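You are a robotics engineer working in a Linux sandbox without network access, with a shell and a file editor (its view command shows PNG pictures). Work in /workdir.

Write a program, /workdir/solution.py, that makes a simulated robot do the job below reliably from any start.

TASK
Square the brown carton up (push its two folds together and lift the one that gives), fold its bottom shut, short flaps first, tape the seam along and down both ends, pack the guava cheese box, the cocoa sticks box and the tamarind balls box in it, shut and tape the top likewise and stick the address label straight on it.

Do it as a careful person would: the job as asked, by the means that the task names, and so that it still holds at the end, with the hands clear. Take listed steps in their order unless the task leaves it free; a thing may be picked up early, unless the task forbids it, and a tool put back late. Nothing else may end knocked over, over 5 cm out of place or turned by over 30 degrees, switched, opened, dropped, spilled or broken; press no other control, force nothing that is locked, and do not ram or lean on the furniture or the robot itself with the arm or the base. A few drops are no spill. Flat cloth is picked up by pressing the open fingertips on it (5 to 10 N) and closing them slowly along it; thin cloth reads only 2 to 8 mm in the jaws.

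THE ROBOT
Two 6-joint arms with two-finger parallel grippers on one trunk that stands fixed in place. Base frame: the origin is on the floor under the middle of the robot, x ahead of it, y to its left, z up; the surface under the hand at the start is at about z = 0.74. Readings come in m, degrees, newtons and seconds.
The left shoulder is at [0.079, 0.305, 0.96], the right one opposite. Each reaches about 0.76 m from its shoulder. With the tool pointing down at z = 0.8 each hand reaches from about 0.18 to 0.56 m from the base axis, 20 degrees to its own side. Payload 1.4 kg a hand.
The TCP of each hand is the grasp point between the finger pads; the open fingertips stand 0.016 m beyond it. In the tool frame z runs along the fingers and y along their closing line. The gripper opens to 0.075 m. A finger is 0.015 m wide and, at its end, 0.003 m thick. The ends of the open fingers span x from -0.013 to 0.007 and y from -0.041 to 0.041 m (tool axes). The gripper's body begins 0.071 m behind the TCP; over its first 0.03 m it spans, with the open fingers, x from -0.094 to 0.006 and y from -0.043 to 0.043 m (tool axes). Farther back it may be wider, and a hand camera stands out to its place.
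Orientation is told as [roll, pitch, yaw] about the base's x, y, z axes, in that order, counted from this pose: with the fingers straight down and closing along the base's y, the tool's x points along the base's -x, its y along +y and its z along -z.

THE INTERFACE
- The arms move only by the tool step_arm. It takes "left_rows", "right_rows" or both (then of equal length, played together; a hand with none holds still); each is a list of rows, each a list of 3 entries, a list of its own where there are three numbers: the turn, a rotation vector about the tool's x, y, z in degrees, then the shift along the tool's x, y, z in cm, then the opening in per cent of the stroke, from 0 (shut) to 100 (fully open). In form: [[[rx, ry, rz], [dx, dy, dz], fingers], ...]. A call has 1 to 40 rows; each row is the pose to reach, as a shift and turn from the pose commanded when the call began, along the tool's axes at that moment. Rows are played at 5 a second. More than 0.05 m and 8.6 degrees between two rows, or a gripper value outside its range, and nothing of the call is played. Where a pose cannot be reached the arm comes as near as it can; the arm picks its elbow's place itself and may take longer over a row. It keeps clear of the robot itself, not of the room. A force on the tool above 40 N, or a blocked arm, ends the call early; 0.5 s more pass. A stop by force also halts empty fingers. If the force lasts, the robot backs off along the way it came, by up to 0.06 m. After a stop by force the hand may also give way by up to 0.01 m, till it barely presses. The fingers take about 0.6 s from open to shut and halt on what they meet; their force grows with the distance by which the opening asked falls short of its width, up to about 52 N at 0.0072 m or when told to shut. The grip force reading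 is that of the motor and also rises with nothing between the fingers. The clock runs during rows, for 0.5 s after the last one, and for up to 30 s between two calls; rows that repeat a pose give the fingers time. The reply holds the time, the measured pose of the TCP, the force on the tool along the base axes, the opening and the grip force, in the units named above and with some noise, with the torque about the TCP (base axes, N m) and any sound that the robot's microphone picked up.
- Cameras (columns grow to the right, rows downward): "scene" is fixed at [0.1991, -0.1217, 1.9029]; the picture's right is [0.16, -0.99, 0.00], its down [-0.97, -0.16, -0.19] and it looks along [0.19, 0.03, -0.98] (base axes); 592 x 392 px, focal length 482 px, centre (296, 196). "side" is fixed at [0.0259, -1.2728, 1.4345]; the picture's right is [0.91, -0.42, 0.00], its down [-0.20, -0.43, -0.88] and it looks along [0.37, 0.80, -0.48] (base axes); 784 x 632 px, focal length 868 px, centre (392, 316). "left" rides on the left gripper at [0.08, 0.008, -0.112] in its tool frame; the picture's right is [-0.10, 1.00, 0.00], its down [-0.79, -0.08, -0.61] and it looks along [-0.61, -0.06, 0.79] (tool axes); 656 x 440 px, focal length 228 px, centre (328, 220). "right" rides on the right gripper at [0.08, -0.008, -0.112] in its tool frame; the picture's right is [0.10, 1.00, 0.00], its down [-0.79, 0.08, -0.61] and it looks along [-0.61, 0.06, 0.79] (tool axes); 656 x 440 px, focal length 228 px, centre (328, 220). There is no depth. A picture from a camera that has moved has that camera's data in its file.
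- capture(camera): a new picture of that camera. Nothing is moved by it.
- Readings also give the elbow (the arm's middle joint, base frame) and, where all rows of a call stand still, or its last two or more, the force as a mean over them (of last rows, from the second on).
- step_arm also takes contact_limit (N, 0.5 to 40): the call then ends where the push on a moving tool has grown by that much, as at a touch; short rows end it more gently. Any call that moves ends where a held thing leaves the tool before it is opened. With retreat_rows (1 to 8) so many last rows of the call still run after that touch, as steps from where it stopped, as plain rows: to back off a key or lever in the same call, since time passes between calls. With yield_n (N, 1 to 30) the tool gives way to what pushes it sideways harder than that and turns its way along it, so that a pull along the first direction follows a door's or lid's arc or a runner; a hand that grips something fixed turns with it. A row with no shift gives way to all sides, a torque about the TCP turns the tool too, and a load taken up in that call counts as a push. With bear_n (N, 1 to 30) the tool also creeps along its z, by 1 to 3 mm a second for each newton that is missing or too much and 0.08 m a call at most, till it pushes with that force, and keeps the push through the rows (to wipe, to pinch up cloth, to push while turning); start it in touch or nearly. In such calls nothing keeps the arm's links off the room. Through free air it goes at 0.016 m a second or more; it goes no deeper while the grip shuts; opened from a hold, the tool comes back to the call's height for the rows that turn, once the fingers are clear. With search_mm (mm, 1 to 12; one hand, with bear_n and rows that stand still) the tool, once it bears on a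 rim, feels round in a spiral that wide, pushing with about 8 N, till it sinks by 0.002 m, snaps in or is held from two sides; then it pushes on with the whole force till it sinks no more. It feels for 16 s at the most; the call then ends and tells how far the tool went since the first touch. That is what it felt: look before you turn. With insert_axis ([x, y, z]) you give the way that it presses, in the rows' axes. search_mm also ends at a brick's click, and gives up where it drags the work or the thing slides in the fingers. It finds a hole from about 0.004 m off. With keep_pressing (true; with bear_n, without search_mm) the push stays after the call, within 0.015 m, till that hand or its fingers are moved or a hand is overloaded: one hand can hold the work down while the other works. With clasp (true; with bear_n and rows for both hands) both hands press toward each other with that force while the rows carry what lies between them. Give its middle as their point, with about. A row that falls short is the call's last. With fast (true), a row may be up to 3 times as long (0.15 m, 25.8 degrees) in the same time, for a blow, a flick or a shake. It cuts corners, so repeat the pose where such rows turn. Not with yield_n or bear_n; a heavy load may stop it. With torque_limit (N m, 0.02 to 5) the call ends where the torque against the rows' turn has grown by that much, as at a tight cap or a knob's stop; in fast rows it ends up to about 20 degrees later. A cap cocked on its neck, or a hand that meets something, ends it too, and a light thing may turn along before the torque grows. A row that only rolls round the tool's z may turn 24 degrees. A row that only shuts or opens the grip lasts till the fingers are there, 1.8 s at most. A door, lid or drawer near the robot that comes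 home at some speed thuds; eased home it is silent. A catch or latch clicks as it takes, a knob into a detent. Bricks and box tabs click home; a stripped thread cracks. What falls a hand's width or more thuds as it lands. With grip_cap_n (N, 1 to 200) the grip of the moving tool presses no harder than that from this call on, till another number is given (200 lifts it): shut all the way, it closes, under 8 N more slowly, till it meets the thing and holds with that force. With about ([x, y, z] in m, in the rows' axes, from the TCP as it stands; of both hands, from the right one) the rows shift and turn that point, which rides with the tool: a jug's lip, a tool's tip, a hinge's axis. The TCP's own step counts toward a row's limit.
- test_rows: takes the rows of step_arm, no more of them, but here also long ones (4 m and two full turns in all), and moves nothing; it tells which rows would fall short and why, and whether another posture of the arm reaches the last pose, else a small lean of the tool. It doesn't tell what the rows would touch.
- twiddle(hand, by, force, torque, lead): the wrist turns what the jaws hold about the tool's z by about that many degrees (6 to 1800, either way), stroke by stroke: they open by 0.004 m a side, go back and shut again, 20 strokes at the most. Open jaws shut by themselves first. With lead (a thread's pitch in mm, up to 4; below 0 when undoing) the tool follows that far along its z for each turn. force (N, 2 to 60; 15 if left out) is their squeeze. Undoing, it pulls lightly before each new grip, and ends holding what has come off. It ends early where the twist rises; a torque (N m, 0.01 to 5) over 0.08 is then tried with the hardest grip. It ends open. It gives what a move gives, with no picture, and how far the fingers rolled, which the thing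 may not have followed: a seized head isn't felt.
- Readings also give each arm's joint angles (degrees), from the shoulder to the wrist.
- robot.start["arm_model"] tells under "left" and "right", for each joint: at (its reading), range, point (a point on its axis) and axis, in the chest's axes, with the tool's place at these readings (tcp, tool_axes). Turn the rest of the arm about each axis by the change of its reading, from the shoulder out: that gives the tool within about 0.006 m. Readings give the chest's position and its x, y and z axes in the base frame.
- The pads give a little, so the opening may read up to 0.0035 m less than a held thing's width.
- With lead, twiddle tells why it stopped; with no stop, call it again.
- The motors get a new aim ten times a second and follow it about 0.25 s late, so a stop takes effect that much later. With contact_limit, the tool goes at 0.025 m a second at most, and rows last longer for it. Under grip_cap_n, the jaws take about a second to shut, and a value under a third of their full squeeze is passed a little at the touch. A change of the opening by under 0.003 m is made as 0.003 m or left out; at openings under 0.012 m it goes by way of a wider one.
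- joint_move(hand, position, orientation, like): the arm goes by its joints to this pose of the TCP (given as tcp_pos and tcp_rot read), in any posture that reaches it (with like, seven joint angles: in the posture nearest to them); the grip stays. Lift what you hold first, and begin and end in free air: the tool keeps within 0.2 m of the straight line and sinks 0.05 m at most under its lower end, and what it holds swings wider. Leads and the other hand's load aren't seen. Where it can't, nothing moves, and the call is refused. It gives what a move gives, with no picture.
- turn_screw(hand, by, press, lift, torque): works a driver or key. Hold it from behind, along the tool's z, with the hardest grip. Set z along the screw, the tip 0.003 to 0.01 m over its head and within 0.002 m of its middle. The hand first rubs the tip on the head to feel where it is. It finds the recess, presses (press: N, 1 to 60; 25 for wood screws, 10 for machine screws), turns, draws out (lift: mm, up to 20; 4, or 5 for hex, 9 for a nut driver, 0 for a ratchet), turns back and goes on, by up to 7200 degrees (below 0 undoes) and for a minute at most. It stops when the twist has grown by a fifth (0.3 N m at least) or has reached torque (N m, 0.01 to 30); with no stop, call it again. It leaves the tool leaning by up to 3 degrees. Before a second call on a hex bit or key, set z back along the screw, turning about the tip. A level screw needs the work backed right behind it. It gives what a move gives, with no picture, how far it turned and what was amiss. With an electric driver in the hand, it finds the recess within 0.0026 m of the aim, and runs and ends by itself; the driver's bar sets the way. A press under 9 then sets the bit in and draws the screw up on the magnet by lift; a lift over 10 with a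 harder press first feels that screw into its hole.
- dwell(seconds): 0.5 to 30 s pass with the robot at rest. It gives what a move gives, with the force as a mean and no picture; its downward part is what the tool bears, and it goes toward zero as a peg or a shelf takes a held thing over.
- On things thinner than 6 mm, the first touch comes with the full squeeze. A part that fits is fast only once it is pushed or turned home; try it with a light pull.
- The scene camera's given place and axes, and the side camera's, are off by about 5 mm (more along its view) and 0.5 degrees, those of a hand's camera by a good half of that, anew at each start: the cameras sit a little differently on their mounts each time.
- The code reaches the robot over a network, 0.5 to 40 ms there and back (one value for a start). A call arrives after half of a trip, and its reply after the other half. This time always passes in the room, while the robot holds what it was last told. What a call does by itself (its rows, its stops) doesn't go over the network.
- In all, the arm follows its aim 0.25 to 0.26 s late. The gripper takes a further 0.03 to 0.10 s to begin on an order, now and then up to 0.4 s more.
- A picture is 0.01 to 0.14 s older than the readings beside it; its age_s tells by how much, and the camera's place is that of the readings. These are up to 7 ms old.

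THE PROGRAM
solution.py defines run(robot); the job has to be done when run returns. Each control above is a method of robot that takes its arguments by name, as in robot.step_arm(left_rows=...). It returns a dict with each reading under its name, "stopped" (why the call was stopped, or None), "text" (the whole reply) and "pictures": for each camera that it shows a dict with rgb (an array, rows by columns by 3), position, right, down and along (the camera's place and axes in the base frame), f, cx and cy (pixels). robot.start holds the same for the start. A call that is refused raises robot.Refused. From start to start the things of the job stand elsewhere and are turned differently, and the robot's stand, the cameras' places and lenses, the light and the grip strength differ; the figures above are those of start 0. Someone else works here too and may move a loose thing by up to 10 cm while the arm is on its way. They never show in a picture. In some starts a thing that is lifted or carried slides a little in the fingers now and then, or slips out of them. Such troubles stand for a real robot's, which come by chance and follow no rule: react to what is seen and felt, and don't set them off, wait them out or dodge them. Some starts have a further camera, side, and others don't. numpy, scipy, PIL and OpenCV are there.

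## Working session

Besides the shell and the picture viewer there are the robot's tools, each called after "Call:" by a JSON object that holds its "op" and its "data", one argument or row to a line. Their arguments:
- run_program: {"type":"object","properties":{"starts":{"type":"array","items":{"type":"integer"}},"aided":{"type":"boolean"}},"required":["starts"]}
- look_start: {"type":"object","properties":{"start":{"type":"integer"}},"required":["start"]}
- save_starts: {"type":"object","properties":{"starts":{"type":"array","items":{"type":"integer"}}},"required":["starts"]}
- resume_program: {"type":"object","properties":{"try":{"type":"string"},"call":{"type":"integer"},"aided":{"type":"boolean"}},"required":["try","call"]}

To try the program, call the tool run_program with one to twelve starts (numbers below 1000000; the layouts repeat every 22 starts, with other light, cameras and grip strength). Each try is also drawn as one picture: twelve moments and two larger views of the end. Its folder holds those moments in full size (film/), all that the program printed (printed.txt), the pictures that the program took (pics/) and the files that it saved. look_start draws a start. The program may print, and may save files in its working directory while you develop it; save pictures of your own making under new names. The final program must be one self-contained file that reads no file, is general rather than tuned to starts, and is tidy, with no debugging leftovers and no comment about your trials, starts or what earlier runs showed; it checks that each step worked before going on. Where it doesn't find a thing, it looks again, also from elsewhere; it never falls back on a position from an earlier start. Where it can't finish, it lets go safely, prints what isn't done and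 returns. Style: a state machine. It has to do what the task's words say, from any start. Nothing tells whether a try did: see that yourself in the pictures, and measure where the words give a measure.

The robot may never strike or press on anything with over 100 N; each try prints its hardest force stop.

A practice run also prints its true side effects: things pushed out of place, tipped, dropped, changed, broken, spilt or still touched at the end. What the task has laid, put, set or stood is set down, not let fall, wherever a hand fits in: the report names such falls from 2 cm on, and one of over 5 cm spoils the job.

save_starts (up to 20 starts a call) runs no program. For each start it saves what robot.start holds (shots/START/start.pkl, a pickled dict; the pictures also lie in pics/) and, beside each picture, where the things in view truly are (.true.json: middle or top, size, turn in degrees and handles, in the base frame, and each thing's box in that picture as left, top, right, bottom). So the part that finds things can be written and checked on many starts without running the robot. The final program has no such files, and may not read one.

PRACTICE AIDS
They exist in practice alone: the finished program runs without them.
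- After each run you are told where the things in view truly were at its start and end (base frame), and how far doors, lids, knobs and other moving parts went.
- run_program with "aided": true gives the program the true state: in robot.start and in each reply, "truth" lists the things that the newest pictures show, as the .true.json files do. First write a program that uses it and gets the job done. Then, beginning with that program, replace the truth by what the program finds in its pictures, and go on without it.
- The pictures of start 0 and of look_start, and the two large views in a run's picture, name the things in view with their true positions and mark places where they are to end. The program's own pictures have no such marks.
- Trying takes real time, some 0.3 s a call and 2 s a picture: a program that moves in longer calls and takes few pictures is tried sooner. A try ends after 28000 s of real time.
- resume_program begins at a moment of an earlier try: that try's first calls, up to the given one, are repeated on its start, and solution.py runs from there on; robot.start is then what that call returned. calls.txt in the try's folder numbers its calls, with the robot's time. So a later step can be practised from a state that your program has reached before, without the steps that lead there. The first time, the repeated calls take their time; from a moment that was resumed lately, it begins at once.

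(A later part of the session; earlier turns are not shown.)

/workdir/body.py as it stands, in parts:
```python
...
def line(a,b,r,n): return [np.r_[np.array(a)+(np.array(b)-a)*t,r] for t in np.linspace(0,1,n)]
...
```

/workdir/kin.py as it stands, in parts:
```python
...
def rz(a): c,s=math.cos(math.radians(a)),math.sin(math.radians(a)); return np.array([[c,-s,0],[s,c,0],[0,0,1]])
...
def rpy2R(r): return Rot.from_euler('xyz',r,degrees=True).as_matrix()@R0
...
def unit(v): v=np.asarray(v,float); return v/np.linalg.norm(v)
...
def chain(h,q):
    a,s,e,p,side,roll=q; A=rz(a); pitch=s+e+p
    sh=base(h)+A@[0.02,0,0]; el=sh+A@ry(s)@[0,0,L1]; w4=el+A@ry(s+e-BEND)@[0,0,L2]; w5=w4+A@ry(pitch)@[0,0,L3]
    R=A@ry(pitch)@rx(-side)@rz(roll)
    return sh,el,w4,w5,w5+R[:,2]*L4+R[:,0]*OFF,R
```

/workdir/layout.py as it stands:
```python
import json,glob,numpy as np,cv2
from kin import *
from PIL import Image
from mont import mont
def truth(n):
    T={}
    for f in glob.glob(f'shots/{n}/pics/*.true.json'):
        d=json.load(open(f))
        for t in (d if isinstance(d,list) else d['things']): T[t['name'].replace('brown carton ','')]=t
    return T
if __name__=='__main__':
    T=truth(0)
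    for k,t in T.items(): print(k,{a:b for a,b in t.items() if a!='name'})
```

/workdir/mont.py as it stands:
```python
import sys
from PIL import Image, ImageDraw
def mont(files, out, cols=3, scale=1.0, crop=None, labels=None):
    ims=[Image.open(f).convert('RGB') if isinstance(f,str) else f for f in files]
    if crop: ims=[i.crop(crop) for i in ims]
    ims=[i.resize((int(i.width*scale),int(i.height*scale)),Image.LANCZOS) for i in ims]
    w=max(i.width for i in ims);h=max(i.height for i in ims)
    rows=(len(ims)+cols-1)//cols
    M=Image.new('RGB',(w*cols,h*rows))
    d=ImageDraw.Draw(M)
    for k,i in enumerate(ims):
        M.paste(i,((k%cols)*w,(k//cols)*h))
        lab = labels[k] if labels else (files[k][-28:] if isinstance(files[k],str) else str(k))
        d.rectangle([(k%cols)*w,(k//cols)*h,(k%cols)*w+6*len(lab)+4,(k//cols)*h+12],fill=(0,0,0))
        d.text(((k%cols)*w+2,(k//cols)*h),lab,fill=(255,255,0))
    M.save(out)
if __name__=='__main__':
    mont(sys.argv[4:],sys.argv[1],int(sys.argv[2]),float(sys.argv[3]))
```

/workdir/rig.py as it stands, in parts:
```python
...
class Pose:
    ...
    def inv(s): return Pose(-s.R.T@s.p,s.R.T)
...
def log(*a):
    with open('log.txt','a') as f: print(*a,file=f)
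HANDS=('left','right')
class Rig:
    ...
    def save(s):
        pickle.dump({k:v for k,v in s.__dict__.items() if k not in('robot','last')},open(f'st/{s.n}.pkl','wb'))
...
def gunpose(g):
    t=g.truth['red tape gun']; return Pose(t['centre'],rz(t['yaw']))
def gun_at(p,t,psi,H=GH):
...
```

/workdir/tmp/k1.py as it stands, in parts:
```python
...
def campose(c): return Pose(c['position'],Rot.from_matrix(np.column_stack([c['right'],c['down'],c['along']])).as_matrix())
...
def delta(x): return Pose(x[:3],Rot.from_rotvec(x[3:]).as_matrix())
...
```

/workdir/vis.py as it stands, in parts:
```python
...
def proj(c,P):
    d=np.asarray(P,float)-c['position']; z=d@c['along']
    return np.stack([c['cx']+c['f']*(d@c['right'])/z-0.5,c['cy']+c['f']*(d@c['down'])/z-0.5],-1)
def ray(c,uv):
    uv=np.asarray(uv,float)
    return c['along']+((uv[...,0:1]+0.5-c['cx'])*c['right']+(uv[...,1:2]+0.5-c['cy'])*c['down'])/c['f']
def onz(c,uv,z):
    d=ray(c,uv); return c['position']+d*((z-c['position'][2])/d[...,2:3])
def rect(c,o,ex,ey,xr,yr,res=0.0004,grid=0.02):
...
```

View /workdir/tmp/a.png

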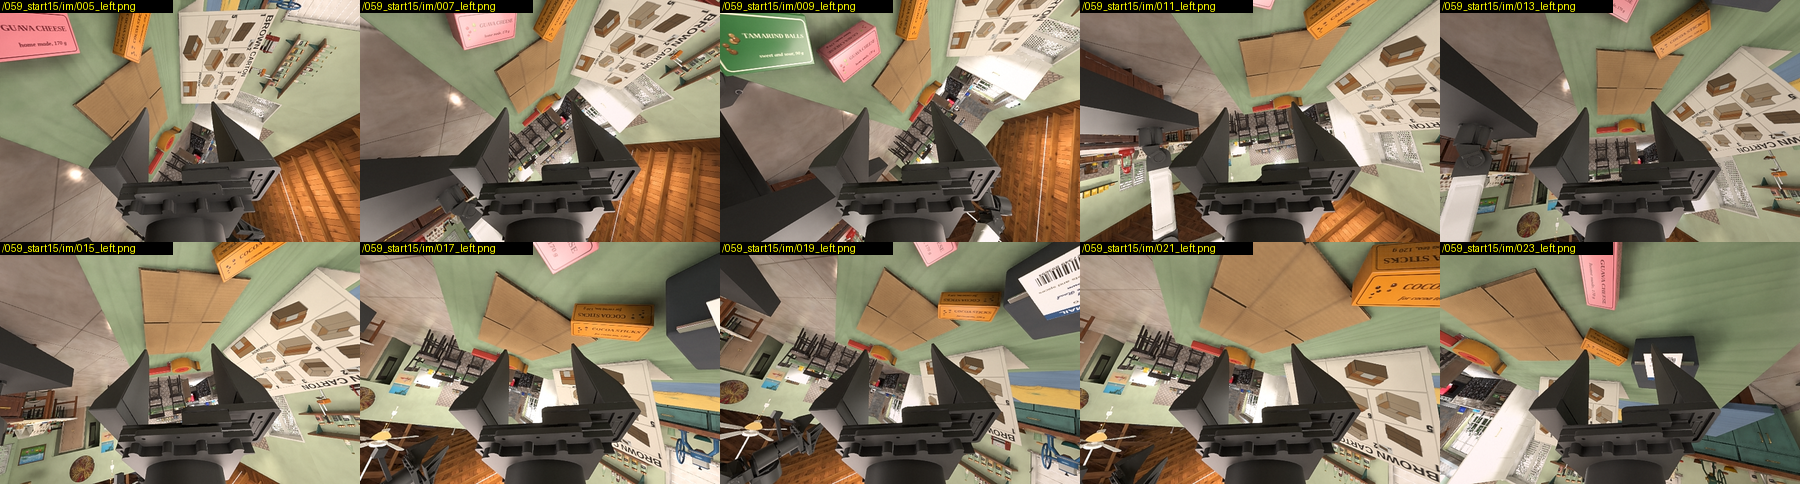

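```bash
cd /workdir; cat > tmp/k2.py <<'E'
import sys,glob; sys.path.insert(0,'/workdir'); sys.path.insert(0,'/workdir/tmp')
from vis import *
from k1 import campose,delta
def load(run):
    out=[]
    for f in sorted(glob.glob(f'runs/{run}/im/*.pkl')):
        c=pickle.load(open(f,'rb')); c['h']=f.split('_')[-1][:-4]; c['C']=campose(c); out.append(c)
    return out
def matches(run):
    fn=f'tmp/m_{run}.pkl'
    if os.path.exists(fn): return pickle.load(open(fn,'rb'))
    D=load(run); sift=cv2.SIFT_create(contrastThreshold=0.02)
    own={}
    for h in HANDS:
        S=np.array([c['rgb'].max(2) for c in D if c['h']==h]); own[h]=cv2.dilate((np.percentile(S,80,axis=0)<105).astype(np.uint8),np.ones((15,15)))
    for c in D:
        k,d=sift.detectAndCompute(cv2.cvtColor(c['rgb'],cv2.COLOR_RGB2GRAY),1-own[c['h']] if c['h'] in own else None)
        uv=np.array([p.pt for p in k])+0.25; r=np.c_[(uv-[c['cx'],c['cy']])/c['f'],np.ones(len(uv))]; c['r']=r/np.linalg.norm(r,axis=1)[:,None]; c['d']=np.sqrt(d/d.sum(1)[:,None])
    M={}
    for i,a in enumerate(D):
        for j,b in enumerate(D[:i]):
            S=a['d']@b['d'].T; k=S.argmax(1); top=np.sqrt(np.maximum(2-2*np.sort(S,1)[:,-2:],0))
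            ok=(top[:,1]<0.8*top[:,0])&(S.argmax(0)[k]==np.arange(len(k)))
            ra,rb=a['r'][ok],b['r'][k[ok]]
            t=unit(b['C'].p-a['C'].p); ok=np.abs(np.cross(ra@a['C'].R.T,rb@b['C'].R.T)@t)<0.15; ra,rb=ra[ok],rb[ok]
            if len(ra)<15: continue
            E,m=cv2.findEssentialMat(ra[:,:2]/ra[:,2:],rb[:,:2]/rb[:,2:],np.eye(3),cv2.RANSAC,0.999,1/228)
            m=m.ravel()>0
            if m.sum()>=14: M[i,j]=(ra[m],rb[m])
    out=[{k:c[k] for k in('h','C','meas')} for c in D],M
    pickle.dump(out,open(fn,'wb')); return out
def epi(A,B,ra,rb):
    a,b=ra@A.R.T,rb@B.R.T; t=unit(B.p-A.p); u,v=np.cross(t,a),np.cross(t,b)
    return (u*b).sum(1)/np.sqrt((u*u).sum(1)+(v*v).sum(1))*228
def free(D,M):
    C=[c['C'] for c in D]; n=len(C); X=np.zeros((n,6))
    for it,s in enumerate([10,10,5,3,2,1,1,.5,.5,.5,.5,.5]):
        H=np.zeros((6*n,6*n)); g=np.zeros(6*n); allr=[]
        P=[[C[i]@delta(X[i]+d) for d in np.vstack([np.zeros(6),np.eye(6)*1e-5])] for i in range(n)]
        for (i,j),(ra,rb) in M.items():
            r=epi(P[i][0],P[j][0],ra,rb); J=np.array([epi(p,P[j][0],ra,rb)-r for p in P[i][1:]]+[epi(P[i][0],p,ra,rb)-r for p in P[j][1:]]).T/1e-5
            w=1/(1+(r/s)**2)**2/s**2; ix=np.r_[6*i:6*i+6,6*j:6*j+6]; H[np.ix_(ix,ix)]+=J.T@(J*w[:,None]); g[ix]+=J.T@(w*r); allr+=list(r)
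        pw=np.tile([1/0.015**2]*3+[1/0.06**2]*3,n); X-=np.linalg.solve(H+np.diag(pw),g+pw*X.ravel()).reshape(n,6)
    print('median res',np.median(np.abs(allr)),len(allr))
    return [C[i]@delta(X[i]) for i in range(n)]
if __name__=='__main__':
  for run in sys.argv[1:]:
    D,M=matches(run); T=free(D,M); pickle.dump((D,T),open(f'tmp/t_{run}.pkl','wb'))
    if run!=sys.argv[1]: continue
    for i,(c,t) in enumerate(zip(D,T)):
        h=c['h']; n=sum(len(v[0]) for k,v in M.items() if i in k)
        if h in HANDS:
            m=c['meas'][h]; tr=t@c['C'].inv()@m
            print(h[0],n,ik(h,m.p,m.R).round().astype(int),'dq',(ik(h,tr.p,tr.R)-ik(h,m.p,m.R)).round(1),'dp',((tr.p-m.p)*1000).round().astype(int))
        else: print(h,n)
E
time python3 tmp/k2.py 059_start15 059_start3 059_start5
```

```text
median res 0.12025867370786052 10454
scene 130
side 686
l 1279 [-53  23 107  -7  26  59] dq [-0.1  1.1  0.4 -2.   1.9 -0.4] dp [ 3  2 -5]
l 1352 [-40   2 132  -9  -9  55] dq [-0.6  1.   1.3 -2.8  2.4 -1.2] dp [ 1  1 -8]
l 796 [-36   3 140 -17 -16  76] dq [-0.8  1.3  1.2 -3.3  2.4 -1.5] dp [ 1  0 -7]
l 956 [-32  24  94  27 -33  47] dq [-0.3 -0.4  1.4 -2.   1.8 -1.7] dp [ 1  1 -4]
l 1188 [-38  33  66  55 -17  37] dq [-0.2 -1.   2.5 -2.3  1.8 -1.8] dp [ 1  2 -4]
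l 1133 [-43  40  64  43 -12  30] dq [-0.1 -0.2  1.3 -1.5  1.9 -1.3] dp [ 3  2 -4]
l 850 [-32  49  66  33 -28  10] dq [ 0.3  0.1  0.1 -0.8  1.6 -1.4] dp [ 6  3 -2]
l 996 [-28  39  66  48 -32  15] dq [-0.1 -0.7  1.9 -2.   1.5 -1.9] dp [ 2  1 -4]
l 1000 [-41  66  35  42 -22   1] dq [ 0.2  1.1 -1.7  0.5  1.7 -0.9] dp [ 7  2 -3]
l 493 [-27  42  72  44  -8 -19] dq [ 0.3 -0.1  1.1 -1.5  1.1 -1.7] dp [ 4  3 -3]
l 635 [-16  26  79  50 -32 -40] dq [ 0.1 -1.4  3.1 -2.8  1.  -1.9] dp [ 0  2 -5]
l 519 [-53  13  95  45  11  -4] dq [-0.4  0.2  1.6 -1.8  2.1 -1.7] dp [ 2  1 -7]
l 782 [-55  32  88  31  30  21] dq [ 0.3  0.9  0.1 -1.1  2.  -1.3] dp [ 5  3 -4]
l 749 [-67  47  64  47  51 -21] dq [ 0.4  1.3 -0.6 -0.6  2.1 -1.1] dp [ 7  2 -4]
l 473 [-74  49  84  11  76  18] dq [ 0.9  1.8 -0.  -6.   2.   3.6] dp [ 9  1 -4]
l 277 [-46  14  92  63   6  67] dq [-0.5 -0.3  2.  -2.1  1.8 -2.6] dp [ 0  2 -6]
l 364 [-42  19  89  49   1  77] dq [-0.7 -0.5  2.3 -2.5  2.  -2.1] dp [-1  2 -5]
l 283 [ -8  34 112 -27 -64 105] dq [-0.2 -0.3  2.4 -4.9  1.3 -3.6] dp [-2  2 -1]
l 525 [-18 -13 131  20 -32 -41] dq [-0.2 -1.   2.9 -3.2  1.3 -2.2] dp [-1  1 -8]
l 403 [-41  51  46  67  -3 -93] dq [ 0.3 -1.1  2.5 -1.8  1.1 -1.3] dp [ 5  4 -2]
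r 400 [ 51 -11 132  29 -39  58] dq [-1.  -1.4  2.2 -2.   0.7  1.1] dp [ 0 -5 -3]
r 553 [ 17   1 108  52  -3  75] dq [-1.1  0.4 -1.1  0.4  0.5  2.5] dp [ 7 -3  5]
r 400 [ 32   6 102  61  -3 109] dq [-1.2 -0.  -0.7  1.  -0.3  2.4] dp [ 6 -7  3]
r 609 [ 10  -6 138   8  -3  67] dq [-1.6  0.4 -0.9  0.2  1.9  2.2] dp [ 6 -3  5]
r 136 [  9  -1 133   1  33  21] dq [-1.5  1.1 -1.4  1.9  2.2  1.8] dp [ 2 -3  2]
r 210 [ 3 19 97 55  3 29] dq [-0.5  0.9 -2.9  1.6  0.8  3.3] dp [9 2 8]
r 264 [12 20 80 63 -9  7] dq [-0.4  0.1 -1.1  0.6  1.   3.4] dp [2 3 4]
r 274 [  3   3 100  56   6  -9] dq [-0.4  0.4 -1.5  0.9  1.   3.5] dp [2 3 5]
r 248 [-19  14  94  68  33 -15] dq [-0.3  1.2 -3.3  2.   1.5  3.7] dp [ 7  2 11]
r 430 [ -3  18  94  52  32 -50] dq [-0.7  0.7 -2.6  2.7  1.2  2.9] dp [0 0 8]
r 423 [ 10  17  88  59  27 -51] dq [-0.9  0.3 -1.5  2.1  0.8  2.8] dp [-3 -3  5]
r 105 [ 24  29  92  37   9 -58] dq [-1.  -0.3 -0.6  1.6  0.7  2.7] dp [-2 -6  3]
r 43 [ 29  30  72  49  -5 -93] dq [-1.1 -0.4 -2.3  1.8  3.   2.5] dp [ 0 -1 11]
r 41 [ 22  53  49  66   4 -79] dq [-0.6  3.8 -9.8  6.2  0.5  2.9] dp [ 5 -2 11]
r 74 [ 13  39  67  66  26 -97] dq [ 0.8  3.6 -6.6  3.2 -0.1  4.7] dp [6 8 1]
r 134 [  -9   31   76   71   45 -100] dq [-0.8  1.4 -3.7  3.4  0.7  2.7] dp [ 0 -4  7]
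r 153 [-11  50  65  58  47 -88] dq [-0.4  1.8 -5.8  5.2  1.   2.8] dp [ 1 -1 12]
r 52 [   0   29   99   41   40 -100] dq [-0.4  1.5 -2.3  1.7  0.5  3. ] dp [ 2 -2 -1]
r 371 [-25   6 119  57  49 -85] dq [-0.8  1.7 -3.   2.5  1.5  2.2] dp [ 5 -2  8]
r 119 [28 46 61 60  3 21] dq [-0.6  0.4 -2.2  2.2  0.3  2.9] dp [ 1 -1  7]
median res 0.13590073382704423 14246
median res 0.11439235927056726 18451
real	0m42.059s
user	1m9.446s
sys	0m1.152s
```

```bash
cd /workdir; cat > tmp/k3.py <<'E'
import sys; sys.path.insert(0,'/workdir/tmp')
from k2 import *
def energy(h,q):
    sh,el,w4,w5,p,R=chain(h,q); return 9.81*(1.4*(sh[2]+el[2])/2+1.0*(el[2]+w4[2])/2+0.45*(w4[2]+w5[2])/2+0.4*(w5+R[:,2]*0.02)[2]+0.6*(w5+R[:,2]*0.08)[2])
def grav(h,q): return np.array([(energy(h,q)-energy(h,q+d))/np.radians(0.01) for d in np.eye(6)*0.01])
def fit(D,M,sig,quiet=False):
    for c in D:
        h=c['h']
        if h in HANDS: m=c['meas'][h]; c['q']=ik(h,m.p,m.R); c['tau']=grav(h,c['q']); c['mount']=fk(h,c['q']).inv()@c['C']
    K=len(sig); sg=np.r_[sig,sig,[0.005]*3+[0.009]*3,[0.005]*3+[0.009]*3]
    def pose(c,x):
        h=c['h']
        if h not in HANDS: o=2*K+6*(h=='side'); return c['C']@delta(x[o:o+6])
        y=x[:K] if h=='left' else x[K:2*K]
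        return fk(h,c['q']+y[:6]+y[12:18]*c['tau']+y[18:24]*np.tanh(c['tau']/0.05))@c['mount']@delta(y[6:12])
    I=np.concatenate([[i]*len(v[0]) for (i,j),v in M.items()]); J=np.concatenate([[j]*len(v[0]) for (i,j),v in M.items()])
    RA=np.vstack([v[0] for v in M.values()]); RB=np.vstack([v[1] for v in M.values()])
    def res(x):
        P=[pose(c,x) for c in D]; R=np.array([p.R for p in P]); p=np.array([p.p for p in P])
        a=np.einsum('nij,nj->ni',R[I],RA); b=np.einsum('nij,nj->ni',R[J],RB); t=p[J]-p[I]; u,v=np.cross(t,a),np.cross(t,b)
        return (u*b).sum(1)/np.sqrt((u*u).sum(1)+(v*v).sum(1))*228
    x=np.zeros(len(sg)); act=np.nonzero(sg)[0]
    for s in [10,5,2,1,.5,.5,.5,.5]:
        r=res(x); Jm=np.array([(res(x+1e-3*sg*np.eye(len(x))[k])-r)/1e-3 for k in act]).T; w=1/(1+(r/s)**2)**2/s**2
        x[act]-=sg[act]*np.linalg.solve(Jm.T@(Jm*w[:,None])+np.eye(len(act)),Jm.T@(w*r)+x[act]/sg[act])
    print('  median',round(np.median(np.abs(res(x))),3))
    if not quiet:
        for y in(x[:K],x[K:2*K]): print('   off',y[:6].round(1),'cam',(y[6:9]*1000).round(1),np.degrees(y[9:12]).round(2),'flex',y[12:18].round(2),'play',y[18:24].round(2))
    return x,[pose(c,x) for c in D]
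if __name__=='__main__':
  np.set_printoptions(suppress=True,linewidth=200)
  b=[1.,1,1,2,2,2]+[0.003]*3+[0.005]*3
  for run in sys.argv[1:]:
    D,M=matches(run); print(run)
    fit(D,M,np.r_[b,np.zeros(12)],True)
    fit(D,M,np.r_[b,0,.3,.3,1,1,0,np.zeros(6)])
    fit(D,M,np.r_[b,0,.3,.3,1,1,0,0,0,0,.5,.5,0])
E
time python3 tmp/k3.py 059_start15 059_start3 059_start5
```

```text
059_start15
  median 0.332
  median 0.283
   off [-0.1  0.1  0.7  0.2  0.3 -1.1] cam [0.6 0.2 3. ] [0.18 0.11 0.01] flex [0.   0.03 0.02 0.42 0.85 0.  ] play [0. 0. 0. 0. 0. 0.]
   off [-0.8  0.3 -0.4  0.6  1.5  4.4] cam [ 2.   2.8 -1.3] [-0.16  0.26  0.27] flex [0.   0.06 0.24 0.56 1.64 0.  ] play [0. 0. 0. 0. 0. 0.]
  median 0.277
   off [-0.1  0.1  1.   0.1  0.2 -1.1] cam [0.7 0.2 3.1] [0.18 0.11 0.01] flex [0.   0.04 0.   0.43 0.47 0.  ] play [0.   0.   0.   0.01 0.1  0.  ]
   off [-0.8  0.6  0.2  0.6  1.5  4.4] cam [ 2.1  2.6 -1.4] [-0.2   0.29  0.29] flex [0.   0.03 0.07 0.44 1.69 0.  ] play [ 0.    0.    0.    0.2  -0.02  0.  ]
059_start3
  median 0.362
  median 0.335
   off [-0.2  0.8  0.8 -0.3  1.4 -1.3] cam [-2.7 -1.   1.1] [ 0.2  -0.18 -0.13] flex [ 0.    0.02 -0.03  0.39  0.75  0.  ] play [0. 0. 0. 0. 0. 0.]
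   off [-0.2  1.1 -0.7 -0.2  0.9 -3.5] cam [ 0.3 -0.5 -4.5] [ 0.08  0.26 -0.02] flex [0.   0.01 0.17 0.35 1.05 0.  ] play [0. 0. 0. 0. 0. 0.]
  median 0.33
   off [-0.1  0.7  1.1 -0.6  1.4 -1.3] cam [-2.7 -1.1  0.2] [ 0.2  -0.13 -0.13] flex [ 0.    0.03 -0.09  0.41  0.04  0.  ] play [0.   0.   0.   0.21 0.2  0.  ]
   off [-0.   1.1 -0.6 -0.1  0.9 -3.5] cam [ 0.6 -0.5 -4.1] [ 0.08  0.26 -0.03] flex [0.   0.01 0.12 0.31 1.17 0.  ] play [ 0.    0.    0.    0.05 -0.05  0.  ]
059_start5
  median 0.305
  median 0.25
   off [ 0.3  0.4 -0.5  0.2 -1.1  1. ] cam [ 1.7 -1.7  4.4] [-0.07 -0.02 -0.18] flex [0.   0.03 0.1  0.35 1.25 0.  ] play [0. 0. 0. 0. 0. 0.]
   off [-0.4  0.  -0.6 -1.   0.3  2.8] cam [-2.6  1.2 -2.5] [-0.35  0.15  0.24] flex [0.   0.03 0.33 0.06 0.69 0.  ] play [0. 0. 0. 0. 0. 0.]
  median 0.252
   off [ 0.3  0.4 -0.3  0.1 -1.1  1. ] cam [ 1.8 -1.8  4.4] [-0.06 -0.02 -0.17] flex [0.   0.03 0.08 0.37 1.19 0.  ] play [0.   0.   0.   0.01 0.04 0.  ]
   off [-0.3 -0.1 -0.4 -0.9  0.3  2.9] cam [-2.6  0.4 -2.1] [-0.37  0.14  0.24] flex [0.   0.03 0.27 0.23 0.34 0.  ] play [0.   0.   0.   0.01 0.15 0.  ]
real	0m12.473s
user	0m19.788s
sys	0m0.113s
```

```bash
cd /workdir; for d in runs/059*; do stat -c '%y %n' $d/film.png $d/st/1.pkl $d/st/85.pkl | cut -c12-19,36-; done; cat > tmp/k4.py <<'E'
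import sys; sys.path.insert(0,'/workdir/tmp')
from k3 import *
np.set_printoptions(suppress=True,linewidth=200,precision=2)
for run in('059_start15','059_start3','059_start5'):
    S=[pickle.load(open(f'runs/{run}/st/{i}.pkl','rb')) for i in range(1,86)]
    for h in HANDS:
        E=[];T=[];V=[];dd=[]
        for a,b,c in zip(S,S[1:],S[2:]):
            q0,q=ik(h,a['cmd'][h].p,a['cmd'][h].R),ik(h,b['cmd'][h].p,b['cmd'][h].R)
            if np.abs(q-q0).max()<1: continue
            m=ik(h,c['meas'][h].p,c['meas'][h].R); dd.append(m-ik(h,b['meas'][h].p,b['meas'][h].R))
            E.append(m-q);T.append(grav(h,q));V.append(np.sign(q-q0))
        E,T,V=map(np.array,(E,T,V)); out=[]
        for j in range(6):
            A=np.c_[T[:,j],V[:,j],np.ones(len(E))]; x=np.linalg.lstsq(A,E[:,j],rcond=1e-3)[0]; out.append(np.r_[x,np.std(E[:,j]-A@x)])
        out=np.array(out); print(run,h[0],'grav',out[:,0],'fric',out[:,1],'c',out[:,2],'sd',out[:,3],'late',np.abs(dd).max())
print(T.mean(0))
E
python3 tmp/k4.py
```

```text
00:00:00 runs/059_start15/film.png
09:04:35 runs/059_start15/st/1.pkl
09:06:21 runs/059_start15/st/85.pkl
00:00:00 runs/059_start3/film.png
09:04:36 runs/059_start3/st/1.pkl
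09:06:14 runs/059_start3/st/85.pkl
00:00:00 runs/059_start5/film.png
09:04:36 runs/059_start5/st/1.pkl
09:06:12 runs/059_start5/st/85.pkl
059_start15 l grav [ 0.    0.01  0.19 -0.52  0.48  0.  ] fric [-0.03 -0.14 -0.13 -0.38 -0.24 -0.36] c [ 0.04 -0.09 -1.02  0.49  0.04 -0.09] sd [0.12 0.13 0.25 0.48 0.17 0.28] late 0.0738814848410243
059_start15 r grav [ 0.    0.02 -0.    0.08  0.59  0.  ] fric [-0.03 -0.21 -0.1  -0.13 -0.17 -0.28] c [-0.02  0.04 -0.18  0.07  0.14 -0.07] sd [0.13 0.11 0.2  0.22 0.16 0.21] late 0.0
059_start3 l grav [ 0.    0.05 -0.14 -0.31 -0.09  0.  ] fric [-0.02 -0.28 -0.2  -0.37 -0.33 -0.44] c [ 0.04 -0.46  0.71  0.25 -0.04 -0.03] sd [0.19 0.36 0.45 0.35 0.11 0.2 ] late 0.2050021999464633
059_start3 r grav [ 0.   -0.01  0.47 -0.7   0.17  0.  ] fric [-0.06 -0.22 -0.1  -0.26 -0.29 -0.38] c [ 0.   -0.04 -2.17  0.13 -0.08 -0.05] sd [0.19 0.31 0.52 0.38 0.2  0.32] late 0.0
059_start5 l grav [ 0.    0.02  0.48  0.14 -0.05  0.  ] fric [-0.01 -0.18 -0.12 -0.2  -0.32 -0.31] c [ 0.02 -0.13 -2.58 -0.07  0.04 -0.02] sd [0.12 0.24 0.47 0.37 0.15 0.15] late 0.10650632953570388
059_start5 r grav [ 0.   -0.02  0.18  0.18 -0.03  0.  ] fric [-0.04 -0.12 -0.13 -0.23 -0.27 -0.2 ] c [ 0.03  0.16 -0.88 -0.07 -0.04  0.  ] sd [0.08 0.19 0.26 0.25 0.14 0.14] late 0.0
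[ 0.    7.37  4.97  0.26 -0.12  0.  ]
```

```bash
cd /workdir; cat > tmp/g1.py <<'E'
import sys; sys.path.insert(0,'/workdir')
from vis import *
ims=[]
for n in(4,16):
    st=pickle.load(open(f'shots/{n}/start.pkl','rb')); c=st['pictures']['side']; P=Pose(st['right_tcp_pos'],rpy2R(st['right_tcp_rot']))
    ims.append(np.array(rect(c,P@[0,-0.008,0],-P.R[:,0],-P.R[:,2],(-0.13,0.17),(-0.03,0.3),0.0005,0.02)))
Image.fromarray(np.hstack(ims)).save('tmp/a.png')
ims=[]
for h in HANDS:
    import glob
    S=np.array([pickle.load(open(f,'rb'))['rgb'] for f in glob.glob(f'runs/059_start15/im/*{h}.pkl')])
    ims.append(cv2.resize(np.percentile(S,80,axis=0).astype(np.uint8)[170:330,120:540],None,fx=1.8,fy=1.8))
Image.fromarray(np.hstack(ims)).save('tmp/b.png')
E
python3 tmp/g1.py
```

```text
(no output)
```

View /workdir/tmp/a.png

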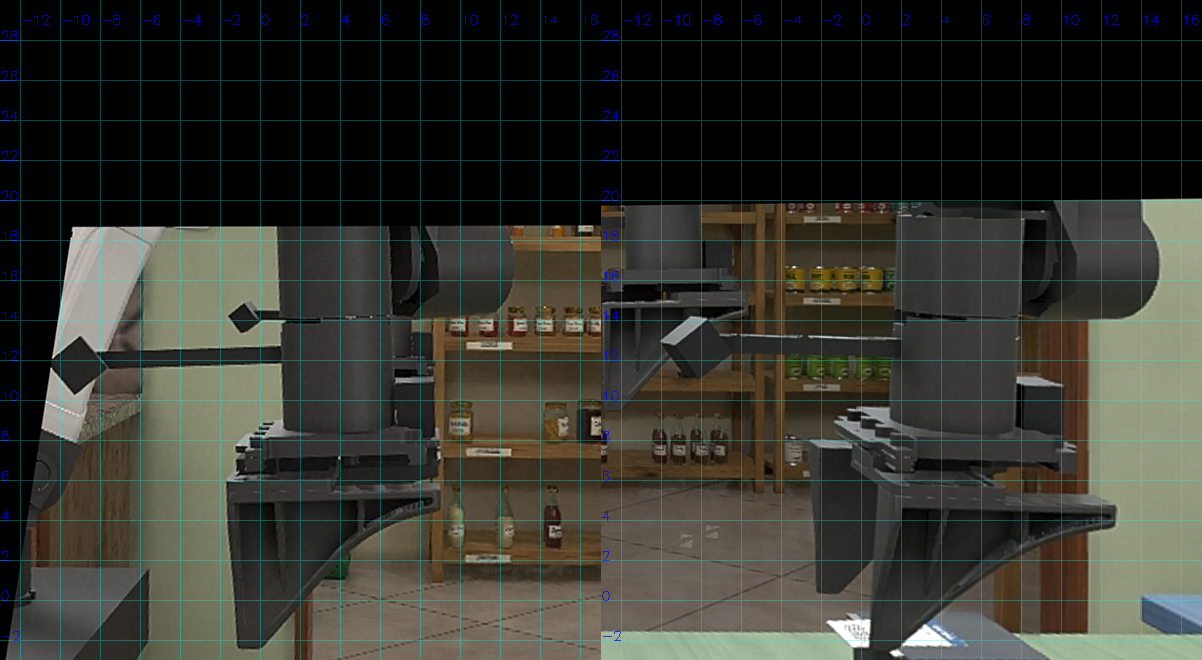

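View /workdir/tmp/b.png

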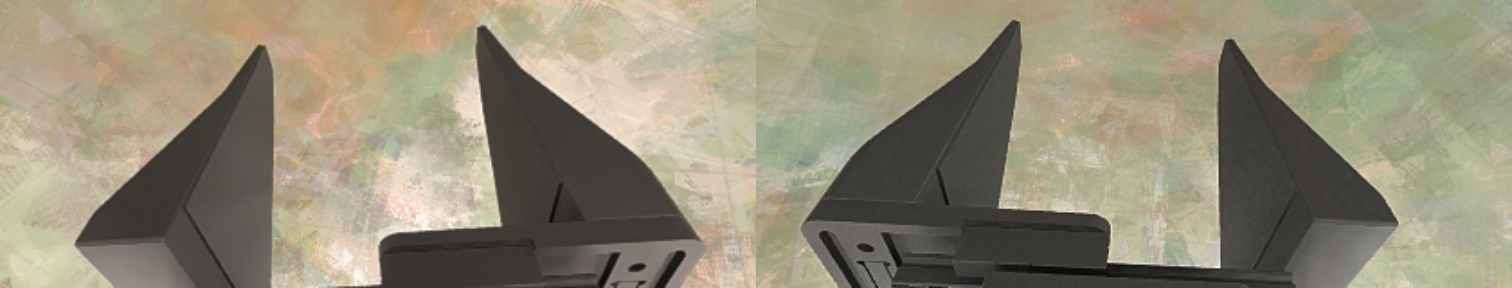

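Call:
{"op": "save_starts", "data": {
  "starts": [25,30,37,47,52,59,69,74,81,36,58,34,56,32,54,43,65,40,27,41]
}}

```text
shots/25: start.pkl, pics/000_scene.true.json, pics/000_right.true.json, pics/000_left.true.json, pics/000_side.true.json
shots/30: start.pkl, pics/000_scene.true.json, pics/000_right.true.json, pics/000_left.true.json, pics/000_side.true.json
shots/37: start.pkl, pics/000_scene.true.json, pics/000_right.true.json, pics/000_left.true.json, pics/000_side.true.json
shots/47: start.pkl, pics/000_scene.true.json, pics/000_right.true.json, pics/000_left.true.json, pics/000_side.true.json
shots/52: start.pkl, pics/000_scene.true.json, pics/000_right.true.json, pics/000_left.true.json, pics/000_side.true.json
shots/59: start.pkl, pics/000_scene.true.json, pics/000_right.true.json, pics/000_left.true.json, pics/000_side.true.json
shots/69: start.pkl, pics/000_scene.true.json, pics/000_right.true.json, pics/000_left.true.json, pics/000_side.true.json
shots/74: start.pkl, pics/000_scene.true.json, pics/000_right.true.json, pics/000_left.true.json, pics/000_side.true.json
shots/81: start.pkl, pics/000_scene.true.json, pics/000_right.true.json, pics/000_left.true.json, pics/000_side.true.json
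shots/36: start.pkl, pics/000_scene.true.json, pics/000_right.true.json, pics/000_left.true.json, pics/000_side.true.json
shots/58: start.pkl, pics/000_scene.true.json, pics/000_right.true.json, pics/000_left.true.json, pics/000_side.true.json
shots/34: start.pkl, pics/000_scene.true.json, pics/000_right.true.json, pics/000_left.true.json, pics/000_side.true.json
shots/56: start.pkl, pics/000_scene.true.json, pics/000_right.true.json, pics/000_left.true.json, pics/000_side.true.json
shots/32: start.pkl, pics/000_scene.true.json, pics/000_right.true.json, pics/000_left.true.json, pics/000_side.true.json
shots/54: start.pkl, pics/000_scene.true.json, pics/000_right.true.json, pics/000_left.true.json, pics/000_side.true.json
shots/43: start.pkl, pics/000_scene.true.json, pics/000_right.true.json, pics/000_left.true.json, pics/000_side.true.json
shots/65: start.pkl, pics/000_scene.true.json, pics/000_right.true.json, pics/000_left.true.json, pics/000_side.true.json
shots/40: start.pkl, pics/000_scene.true.json, pics/000_right.true.json, pics/000_left.true.json, pics/000_side.true.json
shots/27: start.pkl, pics/000_scene.true.json, pics/000_right.true.json, pics/000_left.true.json, pics/000_side.true.json
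shots/41: start.pkl, pics/000_scene.true.json, pics/000_right.true.json, pics/000_left.true.json, pics/000_side.true.json
```

```bash
cd /workdir; cat > tmp/col.py <<'E'
import sys,glob; sys.path.insert(0,'/workdir')
from vis import *
import layout
np.set_printoptions(suppress=True,linewidth=200,precision=2)
cols={'brown carton':(150,100,50),'guava cheese box':(255,0,200),'cocoa sticks box':(255,160,0),'tamarind balls box':(0,140,0),'red tape gun':(255,0,0),'address label':(0,200,255),'feeder':(0,0,0),'table':(150,220,150),'roll':(0,0,255)}
A=np.full((600,1500,3),255,np.uint8); refs=[]
for d in sorted(glob.glob('shots/*')):
    n=int(d.split('/')[1]); T=layout.truth(n); st=pickle.load(open(d+'/start.pkl','rb'))
    for cam in('scene','left','right'):
        c=st['pictures'][cam]; L=np.log(cv2.GaussianBlur(c['rgb'].astype(np.float32),(0,0),0.7)+4); F=np.dstack([L[...,0]-L[...,1],L[...,2]-L[...,1],L[...,1]])
        H,W=F.shape[:2]; uv=np.dstack(np.meshgrid(np.arange(W),np.arange(H))); P=onz(c,uv,0.74); ok=(ray(c,uv)[...,2]<0)&(abs(P[...,0]-0.45)<0.13)&(abs(P[...,1]+0.2)<0.4)
        m=ok&(F[...,0]<-0.03)&(F[...,1]<-0.1)
        if m.sum()<2000: continue
        ref=np.median(F[m],0); refs.append(ref); F-=ref
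        def plot(v,k):
            for u in v:
                cv2.circle(A,(int(300+u[0]*250),int(150-u[1]*250)),1,cols[k],-1); cv2.circle(A,(int(1050+u[0]*250),int(150-u[2]*200)),1,cols[k],-1)
        plot(F[m][::300],'table')
        if cam!='scene': continue
        for k,t in T.items():
            if k not in cols: continue
            r=np.random.uniform(-.3,.3,(25,3))*[1,1,0]; R=rz(t['yaw'])
            pts={k:np.array(t['centre'])+((r+[0,0,.5])*t['size'])@R.T}
            if 'gun' in k: pts={k:np.array(t['centre'])+(r*[0.1,0.01,0]+[-0.09,-0.017,0.012])@R.T,'roll':np.array(t['centre'])+(np.c_[np.cos(r[:,0]*10),np.sin(r[:,0]*10),r[:,2]]*0.048+[0.038,0.0075,0.025])@R.T}
            if 'label' in k: pts['feeder']=np.array(t['centre'])+(r*[0.1,0.02,0]+[0,0.08,0])@R.T
            for k,p in pts.items():
                q=proj(c,p).round().astype(int); q=q[(q>=0).all(1)&(q<[W,H]).all(1)]; plot(F[q[:,1],q[:,0]],k)
for o in(300,1050):
    for u in np.arange(-1,1.6,0.25): cv2.line(A,(int(o+u*250),0),(int(o+u*250),600),(200,200,200)); cv2.putText(A,f'{u:g}',(int(o+u*250),590),0,0.4,(0,0,0))
for v in np.arange(-2,0.6,0.25):
    cv2.line(A,(0,int(150-v*250)),(740,int(150-v*250)),(200,200,200)); cv2.putText(A,f'{v:g}',(0,int(150-v*250)),0,0.4,(0,0,0))
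    cv2.line(A,(760,int(150-v*200)),(1500,int(150-v*200)),(200,200,200)); cv2.putText(A,f'{v:g}',(760,int(150-v*200)),0,0.4,(0,0,0))
Image.fromarray(A).save('tmp/a.png'); print(np.percentile(refs,[0,10,50,90,100],axis=0).T)
print([ 'side' in pickle.load(open(d+'/start.pkl','rb'))['pictures'] for d in glob.glob('shots/*')].count(False), {tuple(np.round(pickle.load(open(d+'/start.pkl','rb'))['chest position'],3)) for d in glob.glob('shots/*')})
E
python3 tmp/col.py
```

```text
[[-0.24 -0.15 -0.11 -0.06 -0.04]
 [-0.36 -0.3  -0.25 -0.19 -0.14]
 [ 4.54  4.81  4.97  5.13  5.29]]
0 {(np.float64(-0.0), np.float64(-0.0), np.float64(0.96))}
```

View /workdir/tmp/a.png

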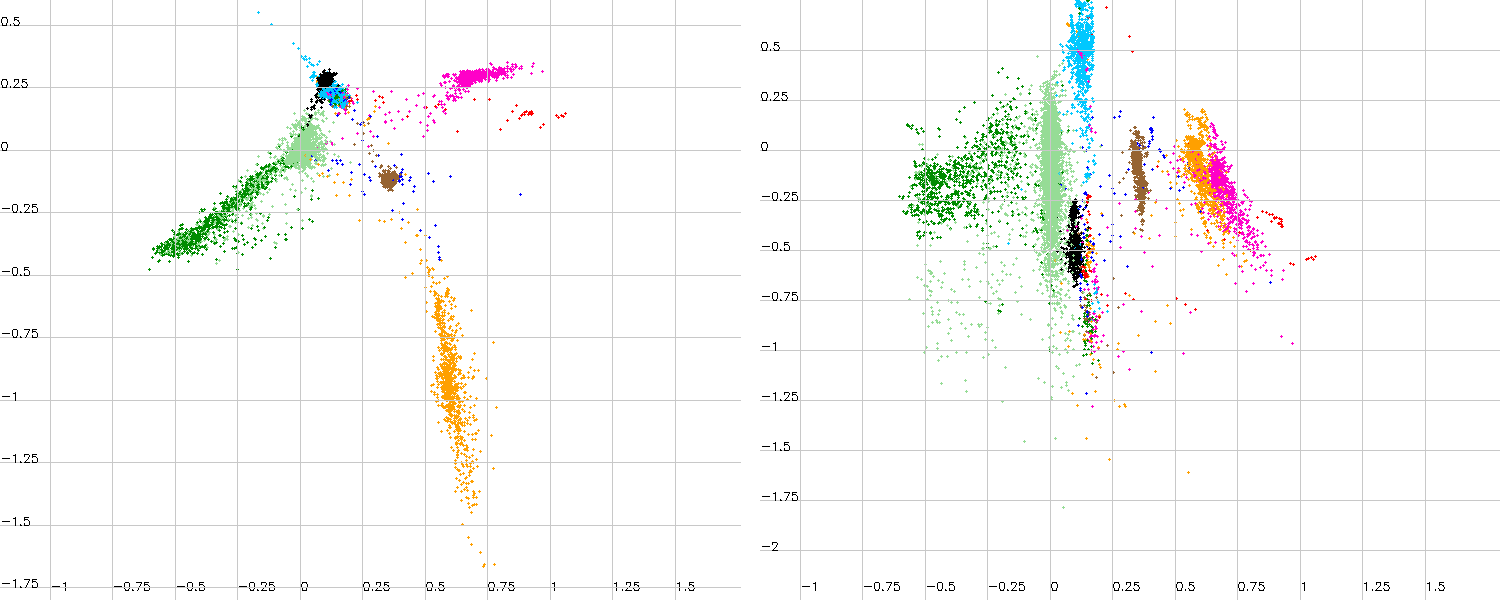

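```bash
cd /workdir; cat > tmp/g2.py <<'E'
import sys,glob; sys.path.insert(0,'/workdir'); sys.path.insert(0,'/workdir/tmp')
from k3 import *
import layout
d=pickle.load(open('runs/026_start2/st/67.pkl','rb'))['truth']
class g: truth=d
M=rim(g,'bottom'); print(M.p, d['left wall']['now'])
for k,t in d.items():
    if 'pivot' in t: print(k,*[((M.inv()@np.array(v))*1000).round(1) for v in(t['pivot'],t['centre'])],t['now'])
D,Mt=matches('059_start3'); x,P=fit(D,Mt,np.r_[[1.,1,1,2,2,2]+[0.003]*3+[0.005]*3,0,.3,.3,1,1,0,np.zeros(6)],True)
I=load('059_start3'); T=layout.truth(3); print(T['red tape gun'])
ims=[]
for name,z,xr,yr,res in(('red tape gun',0.0,(-0.17,0.17),(-0.09,0.09),0.0005),('address label',0,(-0.085,0.085),(-0.06,0.15),0.0005)):
    t=T[name]; R=rz(t['yaw']); c=np.array(t['centre']); S=[]
    for i,p in zip(I,P):
        i.update(position=p.p,right=p.R[:,0],down=p.R[:,1],along=p.R[:,2]); uv=proj(i,c)
        if 60<uv[0]<600 and 30<uv[1]<(190 if i['h'] in HANDS else 400): S.append((unit(c-p.p)[2],len(S),i))
    ims.append(np.hstack([np.array(rect(i,c+[0,0,z],R[:,0],R[:,1],xr,yr,res)) for _,_,i in sorted(S)[:2 if 'gun' in name else 4]]))
w=max(i.shape[1] for i in ims)
Image.fromarray(np.vstack([np.pad(i,((0,0),(0,w-i.shape[1]),(0,0))) for i in ims])).save('tmp/a.png')
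E
python3 tmp/g2.py
```

```text
[ 0.377 -0.143  0.912] 87.3
right bottom flap [107.5  -0.2  -4. ] [107.5  -0.2  32. ] -1.3
back bottom flap [ 3.1 71.5  0. ] [ 4.1 71.3 36. ] 1.3
left bottom flap [-106.4    1.    -4. ] [-107.5    0.2   32. ] -1.5
front bottom flap [ -3.1 -71.5   0. ] [ -3.3 -72.5  36. ] -1.4
right wall [101.6 -70.2 -51. ] [107.5  -0.2 -51. ] 87.3
left wall [-101.6   70.2  -51. ] [-106.4    1.   -51. ] 87.3
back wall [108.4  69.7 -51. ] [  3.1  71.5 -51. ] 92.7
right top flap [107.5  -0.2 -97. ] [ 107.5   -0.2 -133. ] -0.3
left top flap [-106.4    1.   -97. ] [-107.3    1.2 -133. ] -0.9
back top flap [   3.1   71.5 -101. ] [   3.1   71.5 -137. ] 0.0
  median 0.335Traceback (most recent call last):
  File "/workdir/tmp/g2.py", line 10, in <module>
    I=load('059_start3'); T=layout.truth(3); print(T['red tape gun'])
                                                   ~^^^^^^^^^^^^^^^^
KeyError: 'red tape gun'
```

View /workdir/tmp/a.png

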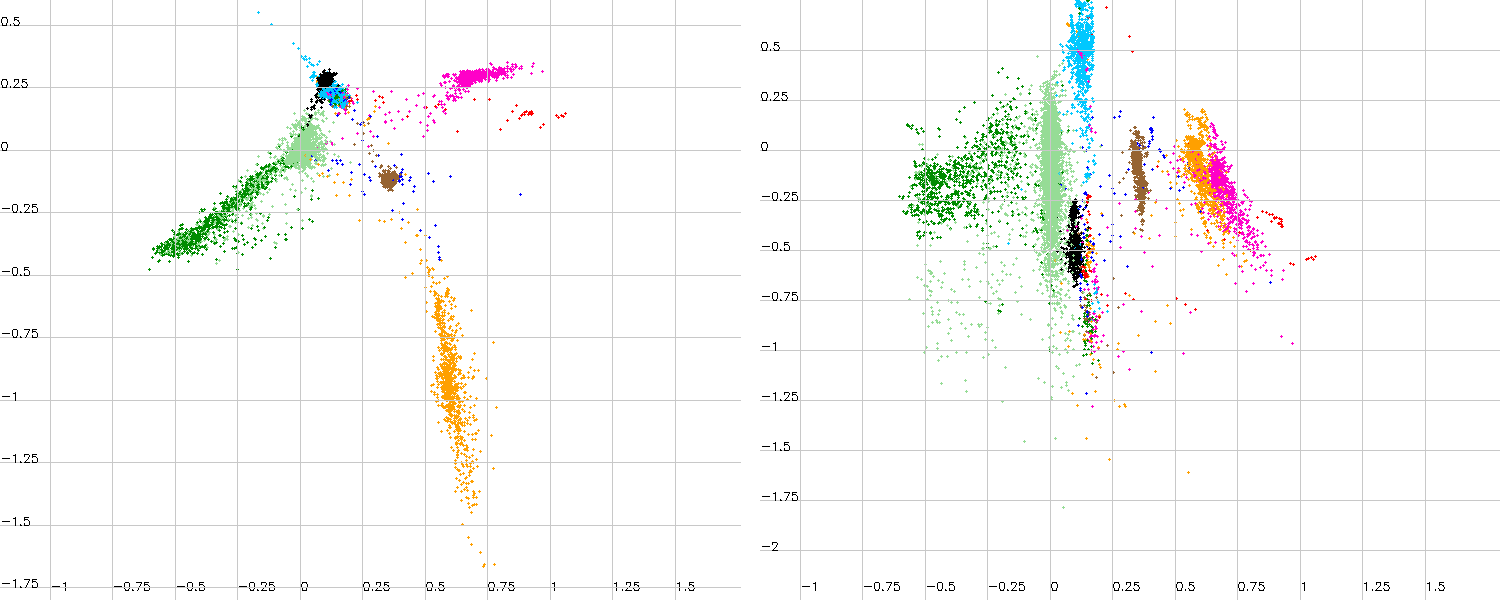

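```bash
cd /workdir; sed -i "s/T=layout.truth(3)/T=I[-1]['truth']/; /^for k,t in d.items/,+1d" tmp/g2.py; python3 tmp/g2.py
```

```text
[ 0.377 -0.143  0.912] 87.3
  median 0.335
{'name': 'red tape gun', 'centre': [0.51, -0.489, 0.769], 'size': [0.307, 0.125, 0.058], 'yaw': 4.0, 'tilt': 0, 'foot_top_z': [0.74, 0.798], 'handles': [[0.418, -0.513, 0.769]], 'old': True}
```

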